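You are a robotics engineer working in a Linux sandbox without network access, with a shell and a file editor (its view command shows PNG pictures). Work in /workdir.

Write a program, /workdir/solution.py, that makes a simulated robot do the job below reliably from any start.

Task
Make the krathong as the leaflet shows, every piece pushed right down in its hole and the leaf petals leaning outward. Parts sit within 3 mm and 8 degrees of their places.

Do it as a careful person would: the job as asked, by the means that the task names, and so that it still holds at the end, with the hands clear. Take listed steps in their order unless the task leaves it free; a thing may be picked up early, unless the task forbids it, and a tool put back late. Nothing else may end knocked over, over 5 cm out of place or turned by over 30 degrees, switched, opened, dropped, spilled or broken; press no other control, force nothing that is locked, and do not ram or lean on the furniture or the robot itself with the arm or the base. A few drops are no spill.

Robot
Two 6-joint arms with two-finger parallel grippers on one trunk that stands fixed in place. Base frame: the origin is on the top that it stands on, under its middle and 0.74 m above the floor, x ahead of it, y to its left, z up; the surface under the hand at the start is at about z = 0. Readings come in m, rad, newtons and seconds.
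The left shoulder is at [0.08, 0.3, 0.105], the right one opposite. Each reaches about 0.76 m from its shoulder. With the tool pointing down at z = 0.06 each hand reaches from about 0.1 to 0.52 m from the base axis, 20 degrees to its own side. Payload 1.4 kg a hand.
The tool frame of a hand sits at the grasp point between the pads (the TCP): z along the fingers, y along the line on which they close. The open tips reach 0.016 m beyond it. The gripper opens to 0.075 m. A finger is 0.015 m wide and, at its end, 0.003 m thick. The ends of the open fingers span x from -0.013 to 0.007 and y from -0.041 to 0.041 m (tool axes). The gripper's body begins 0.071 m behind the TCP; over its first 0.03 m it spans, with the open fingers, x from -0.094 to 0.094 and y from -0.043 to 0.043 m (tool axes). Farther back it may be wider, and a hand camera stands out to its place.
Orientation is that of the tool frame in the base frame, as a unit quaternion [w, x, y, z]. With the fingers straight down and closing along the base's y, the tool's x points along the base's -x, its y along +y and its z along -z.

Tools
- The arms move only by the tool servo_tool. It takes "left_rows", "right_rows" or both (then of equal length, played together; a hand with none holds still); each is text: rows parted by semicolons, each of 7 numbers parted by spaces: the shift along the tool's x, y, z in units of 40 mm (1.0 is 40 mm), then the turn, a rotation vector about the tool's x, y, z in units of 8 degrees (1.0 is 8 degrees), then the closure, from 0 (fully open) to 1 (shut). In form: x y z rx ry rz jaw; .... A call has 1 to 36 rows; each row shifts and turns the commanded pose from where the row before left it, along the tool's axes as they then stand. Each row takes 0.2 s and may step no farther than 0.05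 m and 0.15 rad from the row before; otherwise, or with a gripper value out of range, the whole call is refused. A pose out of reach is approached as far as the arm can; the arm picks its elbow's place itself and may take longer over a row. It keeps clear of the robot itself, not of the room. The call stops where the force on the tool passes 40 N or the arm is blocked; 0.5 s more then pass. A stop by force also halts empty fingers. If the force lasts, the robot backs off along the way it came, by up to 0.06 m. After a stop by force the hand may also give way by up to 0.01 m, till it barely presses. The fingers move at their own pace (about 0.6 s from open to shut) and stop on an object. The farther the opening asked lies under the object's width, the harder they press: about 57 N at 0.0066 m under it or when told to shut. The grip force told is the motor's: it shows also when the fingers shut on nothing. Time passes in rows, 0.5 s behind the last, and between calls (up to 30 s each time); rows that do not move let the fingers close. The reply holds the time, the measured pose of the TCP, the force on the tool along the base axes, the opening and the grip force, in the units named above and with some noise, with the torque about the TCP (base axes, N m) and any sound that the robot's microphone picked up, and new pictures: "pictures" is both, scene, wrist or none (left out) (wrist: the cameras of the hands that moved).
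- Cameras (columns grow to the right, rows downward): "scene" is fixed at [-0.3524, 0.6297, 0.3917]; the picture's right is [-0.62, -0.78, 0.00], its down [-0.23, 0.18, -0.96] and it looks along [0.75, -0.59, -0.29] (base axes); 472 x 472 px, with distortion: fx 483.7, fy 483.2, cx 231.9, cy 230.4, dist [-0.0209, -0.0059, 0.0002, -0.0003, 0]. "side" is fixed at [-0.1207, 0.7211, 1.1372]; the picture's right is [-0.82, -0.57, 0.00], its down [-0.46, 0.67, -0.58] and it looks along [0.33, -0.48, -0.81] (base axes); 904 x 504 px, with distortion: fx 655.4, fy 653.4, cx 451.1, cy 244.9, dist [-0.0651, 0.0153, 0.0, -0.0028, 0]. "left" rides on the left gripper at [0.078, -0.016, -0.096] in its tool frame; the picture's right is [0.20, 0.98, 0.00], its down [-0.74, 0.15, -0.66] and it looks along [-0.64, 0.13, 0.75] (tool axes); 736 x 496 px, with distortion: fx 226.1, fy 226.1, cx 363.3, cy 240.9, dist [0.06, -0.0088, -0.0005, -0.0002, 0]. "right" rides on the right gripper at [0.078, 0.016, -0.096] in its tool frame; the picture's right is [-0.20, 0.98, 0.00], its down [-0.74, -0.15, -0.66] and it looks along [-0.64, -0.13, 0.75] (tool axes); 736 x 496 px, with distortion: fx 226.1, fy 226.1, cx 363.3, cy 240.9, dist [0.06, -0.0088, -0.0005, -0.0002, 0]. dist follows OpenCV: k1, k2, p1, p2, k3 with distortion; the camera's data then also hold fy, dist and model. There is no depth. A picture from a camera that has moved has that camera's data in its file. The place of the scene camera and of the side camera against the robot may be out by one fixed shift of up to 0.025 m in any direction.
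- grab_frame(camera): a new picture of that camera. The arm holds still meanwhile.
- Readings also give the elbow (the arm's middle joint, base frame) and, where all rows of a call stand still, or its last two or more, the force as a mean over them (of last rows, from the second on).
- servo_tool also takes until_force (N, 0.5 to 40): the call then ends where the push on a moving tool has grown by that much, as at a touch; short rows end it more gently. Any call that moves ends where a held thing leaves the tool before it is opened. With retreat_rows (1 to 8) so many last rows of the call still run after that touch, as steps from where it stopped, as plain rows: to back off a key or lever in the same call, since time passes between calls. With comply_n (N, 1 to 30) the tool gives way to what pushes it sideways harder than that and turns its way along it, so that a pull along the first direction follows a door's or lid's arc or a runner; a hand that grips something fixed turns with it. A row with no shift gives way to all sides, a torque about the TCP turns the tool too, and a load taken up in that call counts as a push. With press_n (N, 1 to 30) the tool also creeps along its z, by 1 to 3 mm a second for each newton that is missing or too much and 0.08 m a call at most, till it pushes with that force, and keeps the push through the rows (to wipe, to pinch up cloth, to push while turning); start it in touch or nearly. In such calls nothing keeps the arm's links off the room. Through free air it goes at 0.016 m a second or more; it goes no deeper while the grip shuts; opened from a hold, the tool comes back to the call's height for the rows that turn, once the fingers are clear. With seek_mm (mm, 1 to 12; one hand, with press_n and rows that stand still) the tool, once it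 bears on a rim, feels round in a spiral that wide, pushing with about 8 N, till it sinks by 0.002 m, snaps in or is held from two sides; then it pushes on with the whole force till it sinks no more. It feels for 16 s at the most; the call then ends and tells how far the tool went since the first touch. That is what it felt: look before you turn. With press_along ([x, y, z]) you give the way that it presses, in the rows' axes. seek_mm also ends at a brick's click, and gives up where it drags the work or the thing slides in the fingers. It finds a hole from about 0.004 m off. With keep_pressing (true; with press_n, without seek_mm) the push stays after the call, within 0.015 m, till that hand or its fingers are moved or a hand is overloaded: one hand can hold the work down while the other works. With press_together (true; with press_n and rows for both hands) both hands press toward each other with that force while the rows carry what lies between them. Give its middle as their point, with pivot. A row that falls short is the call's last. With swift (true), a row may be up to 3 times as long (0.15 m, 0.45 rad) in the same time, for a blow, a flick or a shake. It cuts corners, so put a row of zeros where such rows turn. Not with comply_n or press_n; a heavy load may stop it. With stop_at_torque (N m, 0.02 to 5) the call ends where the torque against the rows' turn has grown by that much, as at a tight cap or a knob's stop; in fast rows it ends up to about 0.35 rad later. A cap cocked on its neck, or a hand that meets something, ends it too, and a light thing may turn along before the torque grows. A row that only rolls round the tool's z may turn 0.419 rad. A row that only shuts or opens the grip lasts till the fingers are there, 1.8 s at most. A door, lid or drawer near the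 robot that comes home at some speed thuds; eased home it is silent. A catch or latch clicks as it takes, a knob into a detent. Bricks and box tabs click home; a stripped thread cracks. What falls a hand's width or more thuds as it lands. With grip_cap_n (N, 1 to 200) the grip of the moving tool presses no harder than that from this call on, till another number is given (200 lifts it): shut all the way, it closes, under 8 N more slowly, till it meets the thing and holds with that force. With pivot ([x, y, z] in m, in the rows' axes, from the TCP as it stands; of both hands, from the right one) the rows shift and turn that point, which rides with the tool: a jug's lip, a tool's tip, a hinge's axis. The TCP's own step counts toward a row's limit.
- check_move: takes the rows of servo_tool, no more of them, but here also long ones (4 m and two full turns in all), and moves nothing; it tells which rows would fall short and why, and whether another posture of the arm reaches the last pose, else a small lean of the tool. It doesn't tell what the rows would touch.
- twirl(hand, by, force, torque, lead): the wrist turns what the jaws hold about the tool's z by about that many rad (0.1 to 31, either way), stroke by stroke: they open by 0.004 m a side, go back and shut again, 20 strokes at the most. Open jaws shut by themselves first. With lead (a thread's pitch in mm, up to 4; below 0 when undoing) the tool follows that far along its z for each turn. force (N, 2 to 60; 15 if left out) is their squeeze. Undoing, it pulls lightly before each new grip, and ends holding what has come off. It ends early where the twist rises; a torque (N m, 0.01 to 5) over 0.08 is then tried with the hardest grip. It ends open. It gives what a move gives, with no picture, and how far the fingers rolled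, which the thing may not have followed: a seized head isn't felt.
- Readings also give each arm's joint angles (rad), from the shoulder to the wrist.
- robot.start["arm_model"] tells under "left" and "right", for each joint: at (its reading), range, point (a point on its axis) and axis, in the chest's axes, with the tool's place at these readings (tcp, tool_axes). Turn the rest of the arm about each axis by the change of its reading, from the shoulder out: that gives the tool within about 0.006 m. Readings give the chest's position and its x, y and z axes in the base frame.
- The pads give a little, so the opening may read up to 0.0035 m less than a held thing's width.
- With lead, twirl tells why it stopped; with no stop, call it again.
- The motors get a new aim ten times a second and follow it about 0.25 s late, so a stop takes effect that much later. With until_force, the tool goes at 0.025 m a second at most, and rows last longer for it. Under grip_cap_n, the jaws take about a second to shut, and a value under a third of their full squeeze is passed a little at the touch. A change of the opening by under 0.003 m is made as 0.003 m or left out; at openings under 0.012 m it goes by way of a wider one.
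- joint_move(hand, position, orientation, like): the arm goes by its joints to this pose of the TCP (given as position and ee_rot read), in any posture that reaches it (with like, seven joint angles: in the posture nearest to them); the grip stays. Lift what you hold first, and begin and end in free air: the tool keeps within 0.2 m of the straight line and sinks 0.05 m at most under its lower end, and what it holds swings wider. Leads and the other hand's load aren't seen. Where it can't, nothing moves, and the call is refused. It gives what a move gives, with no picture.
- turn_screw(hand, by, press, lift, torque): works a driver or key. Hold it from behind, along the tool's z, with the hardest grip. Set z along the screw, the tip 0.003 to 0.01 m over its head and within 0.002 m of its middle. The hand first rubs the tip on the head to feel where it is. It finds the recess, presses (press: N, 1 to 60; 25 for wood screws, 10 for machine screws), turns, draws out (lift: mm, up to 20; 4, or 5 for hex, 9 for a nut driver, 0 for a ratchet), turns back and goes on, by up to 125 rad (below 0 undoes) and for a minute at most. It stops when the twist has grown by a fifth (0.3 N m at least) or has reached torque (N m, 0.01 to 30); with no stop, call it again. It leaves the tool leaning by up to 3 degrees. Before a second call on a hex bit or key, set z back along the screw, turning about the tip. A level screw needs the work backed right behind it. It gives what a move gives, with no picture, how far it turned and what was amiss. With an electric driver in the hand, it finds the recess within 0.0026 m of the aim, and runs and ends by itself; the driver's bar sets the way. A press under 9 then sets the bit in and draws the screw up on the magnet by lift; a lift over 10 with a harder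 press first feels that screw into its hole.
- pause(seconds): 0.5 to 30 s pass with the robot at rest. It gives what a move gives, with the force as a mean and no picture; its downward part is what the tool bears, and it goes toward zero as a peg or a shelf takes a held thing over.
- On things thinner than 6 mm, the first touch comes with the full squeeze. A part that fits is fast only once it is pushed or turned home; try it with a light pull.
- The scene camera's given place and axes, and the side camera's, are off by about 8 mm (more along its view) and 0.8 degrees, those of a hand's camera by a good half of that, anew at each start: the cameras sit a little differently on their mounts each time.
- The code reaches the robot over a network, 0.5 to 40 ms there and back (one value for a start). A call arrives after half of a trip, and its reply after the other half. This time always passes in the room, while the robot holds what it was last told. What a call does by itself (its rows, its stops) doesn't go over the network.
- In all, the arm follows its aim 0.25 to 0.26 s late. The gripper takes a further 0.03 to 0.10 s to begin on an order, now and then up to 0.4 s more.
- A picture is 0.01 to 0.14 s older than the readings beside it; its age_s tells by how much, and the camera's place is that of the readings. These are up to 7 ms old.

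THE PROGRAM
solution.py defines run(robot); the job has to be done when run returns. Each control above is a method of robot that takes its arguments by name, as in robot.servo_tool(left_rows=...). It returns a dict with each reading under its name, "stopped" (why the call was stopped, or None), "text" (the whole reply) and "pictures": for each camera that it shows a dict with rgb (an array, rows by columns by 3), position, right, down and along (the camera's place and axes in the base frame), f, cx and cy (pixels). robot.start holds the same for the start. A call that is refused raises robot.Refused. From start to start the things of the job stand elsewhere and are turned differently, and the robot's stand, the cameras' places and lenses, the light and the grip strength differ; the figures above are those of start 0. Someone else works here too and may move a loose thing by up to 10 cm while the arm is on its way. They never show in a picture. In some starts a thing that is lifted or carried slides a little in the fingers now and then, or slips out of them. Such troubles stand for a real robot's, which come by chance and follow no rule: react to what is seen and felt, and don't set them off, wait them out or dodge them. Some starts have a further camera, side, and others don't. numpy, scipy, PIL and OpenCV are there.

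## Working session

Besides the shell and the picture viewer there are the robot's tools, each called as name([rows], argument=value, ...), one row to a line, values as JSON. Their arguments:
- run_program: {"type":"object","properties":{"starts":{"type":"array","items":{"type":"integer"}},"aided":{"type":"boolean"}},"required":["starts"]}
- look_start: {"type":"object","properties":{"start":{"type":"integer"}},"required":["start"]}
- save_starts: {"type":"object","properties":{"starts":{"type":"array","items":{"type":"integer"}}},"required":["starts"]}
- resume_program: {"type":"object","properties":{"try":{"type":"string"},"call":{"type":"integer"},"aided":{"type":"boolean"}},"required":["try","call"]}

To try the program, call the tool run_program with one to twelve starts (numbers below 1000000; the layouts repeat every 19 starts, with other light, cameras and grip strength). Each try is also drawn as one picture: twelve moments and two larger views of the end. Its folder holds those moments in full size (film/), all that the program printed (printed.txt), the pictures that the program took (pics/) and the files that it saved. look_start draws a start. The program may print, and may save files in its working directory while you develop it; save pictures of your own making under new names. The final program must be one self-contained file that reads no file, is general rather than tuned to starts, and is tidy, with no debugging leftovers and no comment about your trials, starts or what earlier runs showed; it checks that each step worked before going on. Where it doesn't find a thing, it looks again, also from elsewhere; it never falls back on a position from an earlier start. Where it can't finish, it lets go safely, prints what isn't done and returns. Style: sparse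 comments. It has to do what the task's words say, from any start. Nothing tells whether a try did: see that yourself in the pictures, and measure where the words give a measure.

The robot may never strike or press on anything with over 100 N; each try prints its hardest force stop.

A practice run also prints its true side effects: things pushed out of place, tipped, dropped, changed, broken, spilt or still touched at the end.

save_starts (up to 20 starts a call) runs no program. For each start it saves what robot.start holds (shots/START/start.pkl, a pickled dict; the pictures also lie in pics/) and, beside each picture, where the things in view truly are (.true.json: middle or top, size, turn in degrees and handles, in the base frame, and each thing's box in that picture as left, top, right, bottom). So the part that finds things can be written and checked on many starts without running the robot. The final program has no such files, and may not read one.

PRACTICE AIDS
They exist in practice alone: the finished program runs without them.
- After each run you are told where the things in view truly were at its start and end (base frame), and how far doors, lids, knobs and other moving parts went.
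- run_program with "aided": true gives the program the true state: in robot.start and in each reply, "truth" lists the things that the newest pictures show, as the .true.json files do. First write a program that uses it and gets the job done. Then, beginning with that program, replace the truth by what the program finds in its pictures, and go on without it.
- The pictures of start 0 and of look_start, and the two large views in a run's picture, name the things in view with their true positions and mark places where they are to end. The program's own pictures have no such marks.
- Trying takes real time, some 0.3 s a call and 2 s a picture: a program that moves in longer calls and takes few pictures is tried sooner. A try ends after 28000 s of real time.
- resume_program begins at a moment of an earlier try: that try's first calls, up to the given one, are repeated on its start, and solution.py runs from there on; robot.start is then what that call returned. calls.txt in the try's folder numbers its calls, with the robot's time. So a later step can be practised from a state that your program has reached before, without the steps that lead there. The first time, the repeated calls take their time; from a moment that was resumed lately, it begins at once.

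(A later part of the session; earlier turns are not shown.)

run_program(starts=[56,75,52,43,28,29,31,34,54,19])

```text
start 56: the program ran to its end; ended at 3018 s after 2229 calls; force stops 0; side effects: none; picture: runs/051_start56/film.png
truly, at the start (base frame, m): krathong base middle [0.312, -0.06, 0.02], turned -89.0 degrees; marigold flower middle [0.287, -0.475, 0.032], turned -43.0 degrees; marigold flower middle [0.199, -0.365, 0.032], turned -80.0 degrees; marigold flower middle [0.221, -0.434, 0.035], turned -90.0 degrees; globe amaranth flower middle [0.321, -0.19, 0.022], turned -75.0 degrees; globe amaranth flower middle [0.265, -0.199, 0.022], turned 106.0 degrees; globe amaranth flower middle [0.338, -0.402, 0.031], turned 54.0 degrees; folded leaf petal middle [0.141, 0.309, 0.004], turned -169.0 degrees; folded leaf petal middle [0.155, 0.242, 0.013], turned -156.0 degrees; folded leaf petal middle [0.151, 0.082, 0.006], turned -180.0 degrees; folded leaf petal middle [0.337, 0.338, 0.016], turned -162.0 degrees; folded leaf petal middle [0.309, 0.249, 0.056], turned -89.0 degrees; folded leaf petal middle [0.269, 0.094, 0.014], turned -125.0 degrees; folded leaf petal middle [0.445, 0.314, 0.014], turned -122.0 degrees; folded leaf petal middle [0.452, 0.242, 0.012], turned -121.0 degrees; folded leaf petal middle [0.362, 0.107, 0.013], turned 13.0 degrees
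truly, at the end (base frame, m): krathong base middle [0.312, -0.06, 0.02], turned -89.0 degrees; marigold flower middle [0.336, -0.102, 0.046], turned 33.0 degrees; marigold flower middle [0.335, -0.017, 0.046], turned -86.0 degrees; marigold flower middle [0.262, -0.061, 0.046], turned 58.0 degrees; globe amaranth flower middle [0.284, -0.014, 0.045], turned -92.0 degrees; globe amaranth flower middle [0.285, -0.107, 0.045], turned -129.0 degrees; globe amaranth flower middle [0.365, -0.06, 0.045], turned 14.0 degrees; folded leaf petal middle [0.38, -0.116, 0.067], turned -131.0 degrees; folded leaf petal middle [0.228, -0.031, 0.067], turned 71.0 degrees; folded leaf petal middle [0.328, -0.147, 0.067], turned -169.0 degrees; folded leaf petal middle [0.326, 0.027, 0.067], turned -11.0 degrees; folded leaf petal middle [0.268, -0.137, 0.067], turned 150.0 degrees; folded leaf petal middle [0.229, -0.091, 0.067], turned 111.0 degrees; folded leaf petal middle [0.4, -0.059, 0.067], turned -89.0 degrees; folded leaf petal middle [0.379, -0.003, 0.067], turned -49.0 degrees; folded leaf petal middle [0.266, 0.016, 0.067], turned 31.0 degrees
The krathong is made.

start 75: the program ran to its end; ended at 3001 s after 2423 calls; force stops 0; side effects: none; picture: runs/051_start75/film.png
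truly, at the start (base frame, m): krathong base middle [0.312, -0.06, 0.02], turned -89.0 degrees; marigold flower middle [0.286, -0.476, 0.032], turned -44.0 degrees; marigold flower middle [0.199, -0.366, 0.032], turned -80.0 degrees; marigold flower middle [0.22, -0.435, 0.035], turned -90.0 degrees; globe amaranth flower middle [0.321, -0.19, 0.022], turned -75.0 degrees; globe amaranth flower middle [0.265, -0.199, 0.022], turned 106.0 degrees; globe amaranth flower middle [0.337, -0.404, 0.031], turned 53.0 degrees; folded leaf petal middle [0.141, 0.309, 0.004], turned -169.0 degrees; folded leaf petal middle [0.155, 0.242, 0.013], turned -156.0 degrees; folded leaf petal middle [0.151, 0.082, 0.006], turned -180.0 degrees; folded leaf petal middle [0.337, 0.338, 0.016], turned -162.0 degrees; folded leaf petal middle [0.309, 0.249, 0.056], turned -89.0 degrees; folded leaf petal middle [0.269, 0.094, 0.014], turned -125.0 degrees; folded leaf petal middle [0.445, 0.314, 0.014], turned -122.0 degrees; folded leaf petal middle [0.452, 0.242, 0.012], turned -121.0 degrees; folded leaf petal middle [0.362, 0.107, 0.013], turned 13.0 degrees
truly, at the end (base frame, m): krathong base middle [0.312, -0.06, 0.02], turned -89.0 degrees; marigold flower middle [0.336, -0.018, 0.046], turned -64.0 degrees; marigold flower middle [0.336, -0.103, 0.046], turned 148.0 degrees; marigold flower middle [0.263, -0.061, 0.046], turned 55.0 degrees; globe amaranth flower middle [0.284, -0.014, 0.045], turned -167.0 degrees; globe amaranth flower middle [0.285, -0.107, 0.045], turned 105.0 degrees; globe amaranth flower middle [0.366, -0.06, 0.045], turned -68.0 degrees; folded leaf petal middle [0.38, -0.116, 0.067], turned -129.0 degrees; folded leaf petal middle [0.228,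 -0.031, 0.067], turned 71.0 degrees; folded leaf petal middle [0.328, -0.147, 0.067], turned -169.0 degrees; folded leaf petal middle [0.326, 0.027, 0.067], turned -10.0 degrees; folded leaf petal middle [0.229, -0.091, 0.067], turned 111.0 degrees; folded leaf petal middle [0.268, -0.137, 0.067], turned 151.0 degrees; folded leaf petal middle [0.379, -0.003, 0.067], turned -49.0 degrees; folded leaf petal middle [0.4, -0.059, 0.067], turned -89.0 degrees; folded leaf petal middle [0.267, 0.016, 0.067], turned 31.0 degrees
The krathong is made.

start 52: the program ran to its end; ended at 3311 s after 2223 calls; force stops 1, the hardest at 40 N; side effects: kr petal1 broken; picture: runs/051_start52/film.png
truly, at the start (base frame, m): krathong base middle [0.335, 0.081, 0.02], turned 101.0 degrees; marigold flower middle [0.388, -0.145, 0.032], turned -69.0 degrees; marigold flower middle [0.27, -0.205, 0.035], turned -90.0 degrees; marigold flower middle [0.123, -0.267, 0.014], turned 127.0 degrees; globe amaranth flower middle [0.374, -0.081, 0.031], turned 169.0 degrees; globe amaranth flower middle [0.472, -0.269, 0.031], turned -6.0 degrees; globe amaranth flower middle [0.389, -0.195, 0.019], turned 44.0 degrees; folded leaf petal middle [0.208, 0.526, 0.013], turned -8.0 degrees; folded leaf petal middle [0.134, 0.417, 0.004], turned 80.0 degrees; folded leaf petal middle [0.262, 0.238, 0.013], turned -159.0 degrees; folded leaf petal middle [0.41, 0.46, 0.027], turned -90.0 degrees; folded leaf petal middle [0.362, 0.395, 0.056], turned -90.0 degrees; folded leaf petal middle [0.362, 0.31, 0.056], turned -90.0 degrees; folded leaf petal middle [0.435, 0.549, 0.015], turned 81.0 degrees; folded leaf petal middle [0.447, 0.395, 0.056], turned -90.0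 degrees; folded leaf petal middle [0.447, 0.31, 0.056], turned -90.0 degrees
truly, at the end (base frame, m): krathong base middle [0.301, 0.08, 0.02], turned 129.0 degrees; marigold flower middle [0.256, 0.097, 0.046], turned 13.0 degrees; marigold flower middle [0.309, 0.032, 0.046], turned -8.0 degrees; marigold flower middle [0.339, 0.111, 0.046], turned 169.0 degrees; globe amaranth flower middle [0.259, 0.046, 0.045], turned 163.0 degrees; globe amaranth flower middle [0.352, 0.061, 0.045], turned 85.0 degrees; globe amaranth flower middle [0.293, 0.133, 0.045], turned 78.0 degrees; folded leaf petal middle [0.285, 0.012, 0.061], turned -158.0 degrees; folded leaf petal middle [0.213, 0.081, 0.067], turned 89.0 degrees; folded leaf petal middle [0.234, 0.138, 0.067], turned 49.0 degrees; folded leaf petal middle [0.384, 0.049, 0.067], turned -111.0 degrees; folded leaf petal middle [0.385, 0.109, 0.067], turned -71.0 degrees; folded leaf petal middle [0.344, 0.003, 0.067], turned -151.0 degrees; folded leaf petal middle [0.347, 0.156, 0.067], turned -31.0 degrees; folded leaf petal middle [0.284, -0.008, 0.066], turned 169.0 degrees; folded leaf petal middle [0.287, 0.167, 0.067], turned 9.0 degrees
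Not done: 1 of 9 petal holes are not filled

start 43: the program ran to its end; ended at 2538 s after 1871 calls; force stops 0; side effects: none; picture: runs/051_start43/film.png
truly, at the start (base frame, m): krathong base middle [0.278, -0.095, 0.02], turned -97.0 degrees; marigold flower middle [0.321, -0.561, 0.023], turned -98.0 degrees; marigold flower middle [0.124, -0.399, 0.023], turned -39.0 degrees; marigold flower middle [0.151, -0.499, 0.014], turned -21.0 degrees; globe amaranth flower middle [0.396, -0.303, 0.031], turned 76.0 degrees; globe amaranth flower middle [0.296, -0.256, 0.031], turned 96.0 degrees; globe amaranth flower middle [0.403, -0.424, 0.031], turned 104.0 degrees; folded leaf petal middle [0.181, 0.376, 0.004], turned 65.0 degrees; folded leaf petal middle [0.277, 0.195, 0.056], turned -90.0 degrees; folded leaf petal middle [0.277, 0.11, 0.056], turned -90.0 degrees; folded leaf petal middle [0.428, 0.356, 0.012], turned 46.0 degrees; folded leaf petal middle [0.389, 0.25, 0.025], turned 132.0 degrees; folded leaf petal middle [0.362, 0.11, 0.056], turned -90.0 degrees; folded leaf petal middle [0.48, 0.348, 0.016], turned -131.0 degrees; folded leaf petal middle [0.482, 0.196, 0.016], turned -14.0 degrees; folded leaf petal middle [0.447, 0.11, 0.056], turned -90.0 degrees
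truly, at the end (base frame, m): krathong base middle [0.279, -0.098, 0.02], turned -98.0 degrees; marigold flower middle [0.231, -0.09, 0.046], turned 2.0 degrees; marigold flower middle [0.297, -0.143, 0.046], turned -102.0 degrees; marigold flower middle [0.31, -0.059, 0.046], turned -9.0 degrees; globe amaranth flower middle [0.259, -0.047, 0.045], turned 100.0 degrees; globe amaranth flower middle [0.246, -0.14, 0.045], turned -151.0 degrees; globe amaranth flower middle [0.333, -0.105, 0.045], turned 167.0 degrees; folded leaf petal middle [0.202, -0.055, 0.067], turned 62.0 degrees; folded leaf petal middle [0.282, -0.186, 0.067], turned -178.0 degrees; folded leaf petal middle [0.247, -0.015, 0.067], turned 22.0 degrees; folded leaf petal middle [0.224, -0.167, 0.067], turned 141.0 degrees; folded leaf petal middle [0.338, -0.163, 0.067], turned -139.0 degrees; folded leaf petal middle [0.367, -0.11, 0.067], turned -99.0 degrees; folded leaf petal middle [0.307, -0.013, 0.067], turned -19.0 degrees; folded leaf petal middle [0.355, -0.051, 0.067], turned -59.0 degrees; folded leaf petal middle [0.193, -0.115, 0.067], turned 101.0 degrees
The krathong is made.

start 28: the program ran to its end; ended at 2732 s after 2088 calls; force stops 0; side effects: none; picture: runs/051_start28/film.png
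truly, at the start (base frame, m): krathong base middle [0.355, -0.105, 0.02], turned -90.0 degrees; marigold flower middle [0.283, -0.277, 0.032], turned 169.0 degrees; marigold flower middle [0.27, -0.405, 0.035], turned -90.0 degrees; marigold flower middle [0.195, -0.472, 0.023], turned 48.0 degrees; globe amaranth flower middle [0.43, -0.242, 0.022], turned 45.0 degrees; globe amaranth flower middle [0.328, -0.533, 0.031], turned -89.0 degrees; globe amaranth flower middle [0.299, -0.338, 0.031], turned -83.0 degrees; folded leaf petal middle [0.221, 0.318, 0.016], turned -3.0 degrees; folded leaf petal middle [0.277, 0.195, 0.056], turned -90.0 degrees; folded leaf petal middle [0.277, 0.11, 0.056], turned -90.0 degrees; folded leaf petal middle [0.347, 0.32, 0.056], turned -131.0 degrees; folded leaf petal middle [0.362, 0.195, 0.056], turned -90.0 degrees; folded leaf petal middle [0.362, 0.11, 0.056], turned -90.0 degrees; folded leaf petal middle [0.438, 0.291, 0.033], turned -115.0 degrees; folded leaf petal middle [0.503, 0.201, 0.013], turned -146.0 degrees; folded leaf petal middle [0.384, 0.039, 0.014], turned 154.0 degrees
truly, at the end (base frame, m): krathong base middle [0.355, -0.105, 0.02], turned -90.0 degrees; marigold flower middle [0.379, -0.147, 0.046], turned -156.0 degrees; marigold flower middle [0.379, -0.062, 0.046], turned -115.0 degrees; marigold flower middle [0.306, -0.105, 0.046], turned 79.0 degrees; globe amaranth flower middle [0.409, -0.105, 0.045], turned -27.0 degrees; globe amaranth flower middle [0.328, -0.058, 0.045], turned 47.0 degrees; globe amaranth flower middle [0.328, -0.151, 0.045], turned -3.0 degrees; folded leaf petal middle [0.272, -0.075, 0.067], turned 70.0 degrees; folded leaf petal middle [0.37, -0.018,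 0.067], turned -10.0 degrees; folded leaf petal middle [0.423, -0.048, 0.067], turned -50.0 degrees; folded leaf petal middle [0.423, -0.162, 0.067], turned -130.0 degrees; folded leaf petal middle [0.37, -0.192, 0.067], turned -169.0 degrees; folded leaf petal middle [0.311, -0.028, 0.067], turned 30.0 degrees; folded leaf petal middle [0.311, -0.181, 0.067], turned 150.0 degrees; folded leaf petal middle [0.444, -0.105, 0.067], turned -90.0 degrees; folded leaf petal middle [0.272, -0.135, 0.067], turned 110.0 degrees
The krathong is made.

start 29: the program ran to its end; ended at 2659 s after 2010 calls; force stops 0; side effects: none; picture: runs/051_start29/film.png
truly, at the start (base frame, m): krathong base middle [0.328, 0.002, 0.02], turned 17.0 degrees; marigold flower middle [0.402, -0.386, 0.032], turned -173.0 degrees; marigold flower middle [0.228, -0.386, 0.032], turned -172.0 degrees; marigold flower middle [0.203, -0.285, 0.023], turned -160.0 degrees; globe amaranth flower middle [0.48, -0.139, 0.022], turned 179.0 degrees; globe amaranth flower middle [0.29, -0.42, 0.031], turned -27.0 degrees; globe amaranth flower middle [0.316, -0.23, 0.031], turned 178.0 degrees; folded leaf petal middle [0.226, 0.378, 0.013], turned -31.0 degrees; folded leaf petal middle [0.206, 0.25, 0.012], turned -42.0 degrees; folded leaf petal middle [0.234, 0.196, 0.016], turned 164.0 degrees; folded leaf petal middle [0.362, 0.38, 0.056], turned -90.0 degrees; folded leaf petal middle [0.362, 0.295, 0.056], turned -90.0 degrees; folded leaf petal middle [0.355, 0.207, 0.033], turned -96.0 degrees; folded leaf petal middle [0.497, 0.387, 0.015], turned -136.0 degrees; folded leaf petal middle [0.498, 0.273, 0.014], turned -90.0 degrees; folded leaf petal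 middle [0.447, 0.21, 0.056], turned -90.0 degrees
truly, at the end (base frame, m): krathong base middle [0.328, 0.002, 0.02], turned 17.0 degrees; marigold flower middle [0.28, 0.012, 0.046], turned -144.0 degrees; marigold flower middle [0.343, -0.045, 0.046], turned 117.0 degrees; marigold flower middle [0.361, 0.038, 0.046], turned 40.0 degrees; globe amaranth flower middle [0.381, -0.01, 0.045], turned 6.0 degrees; globe amaranth flower middle [0.312, 0.053, 0.045], turned 50.0 degrees; globe amaranth flower middle [0.291, -0.038, 0.045], turned -80.0 degrees; folded leaf petal middle [0.302, 0.086, 0.067], turned 17.0 degrees; folded leaf petal middle [0.254, 0.049, 0.067], turned 58.0 degrees; folded leaf petal middle [0.324, -0.087, 0.067], turned 177.0 degrees; folded leaf petal middle [0.268, -0.063, 0.067], turned 137.0 degrees; folded leaf petal middle [0.362, 0.083, 0.067], turned -23.0 degrees; folded leaf petal middle [0.382, -0.069, 0.067], turned -143.0 degrees; folded leaf petal middle [0.407, 0.042, 0.067], turned -63.0 degrees; folded leaf petal middle [0.24, -0.01, 0.067], turned 97.0 degrees; folded leaf petal middle [0.414, -0.018, 0.067], turned -103.0 degrees
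The krathong is made.

start 31: the program ran to its end; ended at 2903 s after 2368 calls; force stops 0; side effects: none; picture: runs/051_start31/film.png
truly, at the start (base frame, m): krathong base middle [0.302, -0.022, 0.02], turned 92.0 degrees; marigold flower middle [0.403, -0.387, 0.027], turned 97.0 degrees; marigold flower middle [0.27, -0.305, 0.035], turned -90.0 degrees; marigold flower middle [0.222, -0.382, 0.032], turned 174.0 degrees; globe amaranth flower middle [0.476, -0.137, 0.022], turned 151.0 degrees; globe amaranth flower middle [0.384, -0.231, 0.031], turned 1.0 degrees; globe amaranth flower middle [0.271, -0.559, 0.01], turned -6.0 degrees; folded leaf petal middle [0.226, 0.401, 0.013], turned -45.0 degrees; folded leaf petal middle [0.234, 0.306, 0.016], turned 165.0 degrees; folded leaf petal middle [0.207, 0.22, 0.013], turned 154.0 degrees; folded leaf petal middle [0.362, 0.38, 0.056], turned -90.0 degrees; folded leaf petal middle [0.362, 0.295, 0.056], turned -90.0 degrees; folded leaf petal middle [0.393, 0.137, 0.014], turned -119.0 degrees; folded leaf petal middle [0.429, 0.451, 0.014], turned 67.0 degrees; folded leaf petal middle [0.503, 0.285, 0.013], turned 35.0 degrees; folded leaf petal middle [0.447, 0.21, 0.056], turned -90.0 degrees
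truly, at the end (base frame, m): krathong base middle [0.302, -0.022, 0.02], turned 92.0 degrees; marigold flower middle [0.351, -0.021, 0.046], turned 21.0 degrees; marigold flower middle [0.276, 0.019, 0.046], turned 28.0 degrees; marigold flower middle [0.28, -0.066, 0.046], turned -130.0 degrees; globe amaranth flower middle [0.327, 0.025, 0.045], turned 64.0 degrees; globe amaranth flower middle [0.248, -0.025, 0.045], turned 67.0 degrees; globe amaranth flower middle [0.331, -0.068, 0.045], turned 14.0 degrees; folded leaf petal middle [0.384, 0.011, 0.067], turned -67.0 degrees; folded leaf petal middle [0.237, -0.082, 0.067], turned 133.0 degrees; folded leaf petal middle [0.283, 0.064, 0.067], turned 12.0 degrees; folded leaf petal middle [0.35, -0.097, 0.067], turned -148.0 degrees; folded leaf petal middle [0.29, -0.11, 0.067], turned 172.0 degrees; folded leaf petal middle [0.214, -0.026, 0.067], turned 93.0 degrees; folded leaf petal middle [0.343, 0.056, 0.067], turned -29.0 degrees; folded leaf petal middle [0.232, 0.032, 0.067], turned 53.0 degrees; folded leaf petal middle [0.386, -0.049, 0.067], turned -108.0 degrees
The krathong is made.

start 34: the program ran to its end; ended at 2458 s after 1775 calls; force stops 0; side effects: none; picture: runs/051_start34/film.png
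truly, at the start (base frame, m): krathong base middle [0.232, -0.11, 0.02], turned -82.0 degrees; marigold flower middle [0.231, -0.265, 0.032], turned 89.0 degrees; marigold flower middle [0.22, -0.405, 0.035], turned -90.0 degrees; globe amaranth flower middle [0.423, -0.079, 0.022], turned 148.0 degrees; globe amaranth flower middle [0.267, -0.646, 0.012], turned -1.0 degrees; globe amaranth flower middle [0.352, -0.537, 0.031], turned -63.0 degrees; folded leaf petal middle [0.191, 0.284, 0.025], turned -101.0 degrees; folded leaf petal middle [0.162, 0.202, 0.011], turned -20.0 degrees; folded leaf petal middle [0.158, 0.123, 0.011], turned -49.0 degrees; folded leaf petal middle [0.356, 0.297, 0.025], turned -131.0 degrees; folded leaf petal middle [0.33, 0.224, 0.028], turned 90.0 degrees; folded leaf petal middle [0.327, 0.037, 0.014], turned 119.0 degrees; folded leaf petal middle [0.48, 0.276, 0.008], turned -67.0 degrees; folded leaf petal middle [0.403, 0.174, 0.056], turned 97.0 degrees; folded leaf petal middle [0.409, 0.038, 0.014], turned 113.0 degrees; krathong taper middle [0.39, -0.315, 0.055], turned -90.0 degrees
truly, at the end (base frame, m): krathong base middle [0.232, -0.11, 0.02], turned -82.0 degrees; marigold flower middle [0.184, -0.117, 0.046], turned 117.0 degrees; marigold flower middle [0.262, -0.148, 0.046], turned 103.0 degrees; marigold flower middle [0.25, -0.064, 0.046], turned 90.0 degrees; globe amaranth flower middle [0.199, -0.067, 0.045], turned 177.0 degrees; globe amaranth flower middle [0.286, -0.102, 0.045], turned 32.0 degrees; globe amaranth flower middle [0.212, -0.16, 0.045], turned 52.0 degrees; folded leaf petal middle [0.307, -0.157, 0.067], turned -122.0 degrees; folded leaf petal middle [0.154, -0.152, 0.067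], turned 119.0 degrees; folded leaf petal middle [0.235, -0.021, 0.067], turned -2.0 degrees; folded leaf petal middle [0.199, -0.192, 0.067], turned 158.0 degrees; folded leaf petal middle [0.319, -0.097, 0.067], turned -82.0 degrees; folded leaf petal middle [0.146, -0.092, 0.067], turned 79.0 degrees; folded leaf petal middle [0.26, -0.194, 0.067], turned -162.0 degrees; folded leaf petal middle [0.177, -0.041, 0.067], turned 38.0 degrees; folded leaf petal middle [0.291, -0.044, 0.067], turned -42.0 degrees
The krathong is made.

start 54: the program ran to its end; ended at 2979 s after 2153 calls; force stops 0; side effects: none; picture: runs/051_start54/film.png
truly, at the start (base frame, m): krathong base middle [0.315, -0.129, 0.02], turned -1.0 degrees; marigold flower middle [0.365, -0.536, 0.032], turned -15.0 degrees; marigold flower middle [0.114, -0.439, 0.023], turned -45.0 degrees; marigold flower middle [0.135, -0.507, 0.014], turned -164.0 degrees; globe amaranth flower middle [0.46, -0.164, 0.022], turned -117.0 degrees; globe amaranth flower middle [0.397, -0.436, 0.031], turned -162.0 degrees; globe amaranth flower middle [0.462, -0.545, 0.031], turned -8.0 degrees; folded leaf petal middle [0.226, 0.311, 0.02], turned -67.0 degrees; folded leaf petal middle [0.184, 0.145, 0.005], turned 165.0 degrees; folded leaf petal middle [0.273, 0.107, 0.056], turned -90.0 degrees; folded leaf petal middle [0.384, 0.334, 0.016], turned -158.0 degrees; folded leaf petal middle [0.368, 0.215, 0.032], turned 90.0 degrees; folded leaf petal middle [0.338, 0.042, 0.019], turned 158.0 degrees; folded leaf petal middle [0.507, 0.309, 0.01], turned -83.0 degrees; folded leaf petal middle [0.443, 0.192, 0.056], turned -90.0 degrees; folded leaf petal middle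 [0.446, -0.004, 0.004], turned -172.0 degrees
truly, at the end (base frame, m): krathong base middle [0.315, -0.129, 0.02], turned -1.0 degrees; marigold flower middle [0.273, -0.104, 0.046], turned 63.0 degrees; marigold flower middle [0.314, -0.178, 0.046], turned -6.0 degrees; marigold flower middle [0.358, -0.105, 0.046], turned 169.0 degrees; globe amaranth flower middle [0.268, -0.156, 0.045], turned -61.0 degrees; globe amaranth flower middle [0.361, -0.157, 0.045], turned -134.0 degrees; globe amaranth flower middle [0.315, -0.075, 0.045], turned 19.0 degrees; folded leaf petal middle [0.391, -0.174, 0.067], turned -121.0 degrees; folded leaf petal middle [0.344, -0.212, 0.067], turned -160.0 degrees; folded leaf petal middle [0.402, -0.115, 0.067], turned -81.0 degrees; folded leaf petal middle [0.316, -0.041, 0.067], turned -1.0 degrees; folded leaf petal middle [0.259, -0.061, 0.067], turned 39.0 degrees; folded leaf petal middle [0.238, -0.172, 0.067], turned 119.0 degrees; folded leaf petal middle [0.373, -0.062, 0.067], turned -41.0 degrees; folded leaf petal middle [0.228, -0.113, 0.067], turned 79.0 degrees; folded leaf petal middle [0.284, -0.212, 0.067], turned 159.0 degrees
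The krathong is made.

start 19: the program ran to its end; ended at 2802 s after 2054 calls; force stops 0; side effects: none; picture: runs/051_start19/film.png
truly, at the start (base frame, m): krathong base middle [0.363, 0.012, 0.02], turned -91.0 degrees; marigold flower middle [0.325, -0.245, 0.032], turned -85.0 degrees; marigold flower middle [0.27, -0.305, 0.035], turned -90.0 degrees; marigold flower middle [0.202, -0.343, 0.023], turned 17.0 degrees; globe amaranth flower middle [0.335, -0.129, 0.022], turned -157.0 degrees; globe amaranth flower middle [0.474, -0.338, 0.031], turned -66.0 degrees; globe amaranth flower middle [0.397, -0.434, 0.031], turned -14.0 degrees; folded leaf petal middle [0.141, 0.356, 0.004], turned 114.0 degrees; folded leaf petal middle [0.21, 0.261, 0.013], turned -178.0 degrees; folded leaf petal middle [0.216, 0.162, 0.016], turned -170.0 degrees; folded leaf petal middle [0.339, 0.382, 0.056], turned -87.0 degrees; folded leaf petal middle [0.343, 0.297, 0.056], turned -87.0 degrees; folded leaf petal middle [0.341, 0.155, 0.024], turned -12.0 degrees; folded leaf petal middle [0.424, 0.386, 0.056], turned -87.0 degrees; folded leaf petal middle [0.483, 0.322, 0.012], turned 141.0 degrees; folded leaf petal middle [0.38, 0.185, 0.016], turned -162.0 degrees
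truly, at the end (base frame, m): krathong base middle [0.363, 0.012, 0.02], turned -91.0 degrees; marigold flower middle [0.388, 0.054, 0.046], turned -27.0 degrees; marigold flower middle [0.387, -0.031, 0.046], turned 84.0 degrees; marigold flower middle [0.314, 0.013, 0.046], turned 1.0 degrees; globe amaranth flower middle [0.335, -0.034, 0.045], turned -116.0 degrees; globe amaranth flower middle [0.417, 0.011, 0.045], turned -77.0 degrees; globe amaranth flower middle [0.337, 0.059, 0.045], turned -10.0 degrees; folded leaf petal middle [0.43, -0.046, 0.067], turned -132.0 degrees; folded leaf petal middle [0.318, -0.064, 0.067], turned 149.0 degrees; folded leaf petal middle [0.281, 0.044, 0.067], turned 69.0 degrees; folded leaf petal middle [0.377, -0.075, 0.067], turned -171.0 degrees; folded leaf petal middle [0.28, -0.017, 0.067], turned 109.0 degrees; folded leaf petal middle [0.451, 0.01, 0.067], turned -91.0 degrees; folded leaf petal middle [0.38, 0.099, 0.067], turned -11.0 degrees; folded leaf petal middle [0.321, 0.089, 0.067], turned 28.0 degrees; folded leaf petal middle [0.432, 0.067, 0.067], turned -52.0 degrees
The krathong is made.
```

```bash
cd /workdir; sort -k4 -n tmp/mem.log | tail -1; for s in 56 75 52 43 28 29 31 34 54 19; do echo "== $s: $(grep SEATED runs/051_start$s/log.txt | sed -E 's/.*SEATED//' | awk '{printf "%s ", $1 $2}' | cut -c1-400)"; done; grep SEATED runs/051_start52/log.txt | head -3
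```

```text
23:01:39 Mem: 3984 2633 1014 13 632 1350
== 56: 1marigold 2marigold 0marigold 5amaranth 4amaranth 3amaranth 12petal 9petal 6petal 13petal 10petal 11petal 7petal 8petal 14petal 15candle 18incense 17incense 16incense 
== 75: 1marigold 0marigold 2marigold 5amaranth 4amaranth 3amaranth 11petal 9petal 7petal 13petal 10petal 6petal 12petal 8petal 14petal 15candle 18incense 17incense 16incense 
== 52: 2marigold 1marigold 0marigold 5amaranth 4amaranth 3amaranth 14petal 7petal 9petal 11petal 13petal 6petal 12petal 10petal 8petal 15candle 18incense 17incense 16incense 
== 43: 1marigold 0marigold 2marigold 5amaranth 4amaranth 3amaranth 9petal 13petal 6petal 11petal 14petal 10petal 8petal 7petal 12petal 15candle 18incense 17incense 16incense 
== 28: 1marigold 2marigold 0marigold 5amaranth 4amaranth 3amaranth 7petal 9petal 8petal 13petal 11petal 10petal 12petal 14petal 6petal 15candle 18incense 17incense 16incense 
== 29: 1marigold 0marigold 2marigold 5amaranth 4amaranth 3amaranth 12petal 8petal 6petal 10petal 14petal 9petal 11petal 13petal 7petal 15candle 18incense 17incense 16incense 
== 31: 2marigold 1marigold 0marigold 5amaranth 3amaranth 4amaranth 6petal 14petal 7petal 8petal 11petal 12petal 10petal 9petal 13petal 15candle 18incense 16incense 17incense 
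== 34: 1marigold 0marigold 2marigold 4amaranth 5amaranth 3amaranth 9petal 6petal 12petal 8petal 13petal 11petal 14petal 10petal 7petal 15candle 18incense 17incense 16incense 
== 54: 1marigold 0marigold 2marigold 5amaranth 4amaranth 3amaranth 7petal 13petal 10petal 12petal 14petal 6petal 11petal 8petal 9petal 15candle 18incense 17incense 16incense 
== 19: 1marigold 2marigold 0marigold 5amaranth 4amaranth 3amaranth 6petal 13petal 11petal 8petal 10petal 9petal 12petal 7petal 14petal 15candle 18incense 17incense 16incense 
204 ++ SEATED 2 marigold
300 ++ SEATED 1 marigold
360 ++ SEATED 0 marigold
```

```bash
cd /workdir && for s in 56 75 52 43 28 29 31 34 54 19; do echo "== $s"; grep -E '!!|gone|lay down|look again|suspect' runs/051_start$s/log.txt | cut -c1-170; done
```

```text
== 56
608 == lay down petal by left (1314 s, cpu 125, 297 MB)
1117 == lay down petal by right (2408 s, cpu 201, 297 MB)
1718 !! SETBACK no petal can be taken < work_on
1819 == lay down petal by left (4158 s, cpu 350, 306 MB)
== 75
490 !! SETBACK the fingers missed the amaranth < work_on pick pick
528 !! SETBACK the amaranth is not where it was < work_on pick pick refit
664 !! SETBACK the amaranth has turned in the fingers < work_on carry_on set_in set_in lowest
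1057 !! SETBACK row 22, 23, 24, 25, 26, 27, 28, 29, 30, 31, 32, 33, 34, 35, 36 (row 22: the arm would meet the other arm; short by 0.013 m and 0.07 rad; another posture o
1671 !! SETBACK row 1, 2, 3, 5 (row 1: the arm would meet the robot's body; short by 0.005 m and 0.0 rad; no clear posture reaches the last pose from here; it does with t
1682 !! SETBACK row 5 (row 5: the arm would meet the robot's body; short by 0.007 m and 0.017 rad; no clear posture reaches the last pose from here; it does with the tool
1954 == lay down petal by left (4237 s, cpu 330, 309 MB)
== 52
166 !! SETBACK row 4, 5, 6, 7, 8 (row 4: the arm would meet the other arm; short by 0.013 m and 0.035 rad; another posture of the arm reaches the last pose) < work_on car
1314 == lay down petal by left (2957 s, cpu 236, 294 MB)
1749 !! SETBACK the incense has turned in the fingers < work_on carry_on set_in set_in lowest
1761 !! SETBACK stopped in row 21 (left hand): the force on the tool passed its limit at 40 N (the readings are from after the stop); the commanded pose is now the measur
1807   gone 0 sh0.31/16,0.14/841
1807 !! SETBACK the base or a rack has been moved < work_on carry_on set_in set_in locate check_hold check_hold fix fix
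1811 == look again (4809 s, cpu 334, 294 MB)
1865   gone 0 sh0.29/40,0.15/3417
1951   suspect 12 q0.10 n795 [0.8 -1.3 1.0|-1.9 -1.6 -3.5]
1967   suspect 12 q0.12 n582 [-0.4 0.9 -0.5|1.1 2.4 4.7]
1994 == look again (5503 s, cpu 402, 294 MB)
2058 !! SETBACK no petal can be taken < work_on
2059 == look again (5643 s, cpu 429, 294 MB)
2109 !! SETBACK no petal can be taken < work_on
2132 == look again (5802 s, cpu 459, 294 MB)
2196 !! SETBACK no petal can be taken < work_on
== 43
293 == lay down marigold by right (709 s, cpu 72, 293 MB)
561 !! SETBACK the fingers missed the amaranth < work_on pick pick
647 !! SETBACK the amaranth has turned in the fingers < work_on carry_on set_in set_in lowest
1615   suspect 12 q0.40 n308 [-0.0 -0.0 0.6|0.2 -0.1 -0.0]
== 28
681 !! SETBACK the petal is not where it was < work_on pick pick refit
1229 == lay down petal by left (2492 s, cpu 190, 298 MB)
1457 == lay down petal by left (2931 s, cpu 237, 298 MB)
1639 == lay down petal by left (3438 s, cpu 271, 298 MB)
== 29
132 !! SETBACK the marigold is not where it was < work_on pick pick refit
842 !! SETBACK row 3, 5 (row 3: the arm would meet the robot's body; short by 0.005 m and 0.0 rad; another posture of the arm reaches the last pose) < work_on pick pick s
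997 !! SETBACK the petal is not where it was < work_on pick pick refit
1118 !! SETBACK the petal is not where it was < work_on pick pick refit
1158 == lay down petal by left (2529 s, cpu 195, 298 MB)
1198 !! SETBACK the petal is not where it was < work_on pick pick refit
1454 == lay down petal by right (3153 s, cpu 238, 298 MB)
1970   suspect 16 q0.78 n178 [-1.3 -1.2 2.2|-0.1 -0.8 -0.6]
== 31
541 !! SETBACK the fingers missed the amaranth < work_on pick pick
747 !! SETBACK the amaranth has left the fingers < work_on carry_on set_in set_in check_hold check_hold
1532 == lay down petal by left (3300 s, cpu 232, 295 MB)
1614 == lay down petal by left (3534 s, cpu 249, 295 MB)
== 34
1182 == lay down petal by right (2807 s, cpu 220, 294 MB)
1359 == lay down petal by right (3167 s, cpu 241, 294 MB)
== 54
273 == lay down marigold by right (679 s, cpu 66, 293 MB)
484 !! SETBACK the fingers missed the amaranth < work_on pick pick
1552 !! SETBACK row 23 (row 23: joint 4 at its end (1 is at the shoulder); short by 0.008 m and 0.052 rad) < work_on carry_on upright upright travel run_through play
1658 !! SETBACK something is in the way of the left hand < work_on pick pick settle
1740 !! SETBACK row 26 (row 26: the arm can't take that pose from this posture; short by 0.014 m and 0.035 rad; another posture of the arm reaches the last pose) < work_o
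2079 !! SETBACK row 30 (row 30: joint 4 at its end (1 is at the shoulder); short by 0.014 m and 0.122 rad) < work_on carry_on set_in set_in travel run_through play
== 19
1216 == lay down petal by left (2647 s, cpu 229, 303 MB)
1556 !! SETBACK row 2 (row 2: the arm would meet the robot's body; short by 0.004 m and 0.0 rad; no clear posture reaches the last pose from here; it does with the tool t
1579 == lay down petal by left (3528 s, cpu 306, 303 MB)
```

```bash
cd /workdir && sed -n 1715,1812p runs/051_start52/log.txt | cut -c1-260
```

```text
(no output)
```

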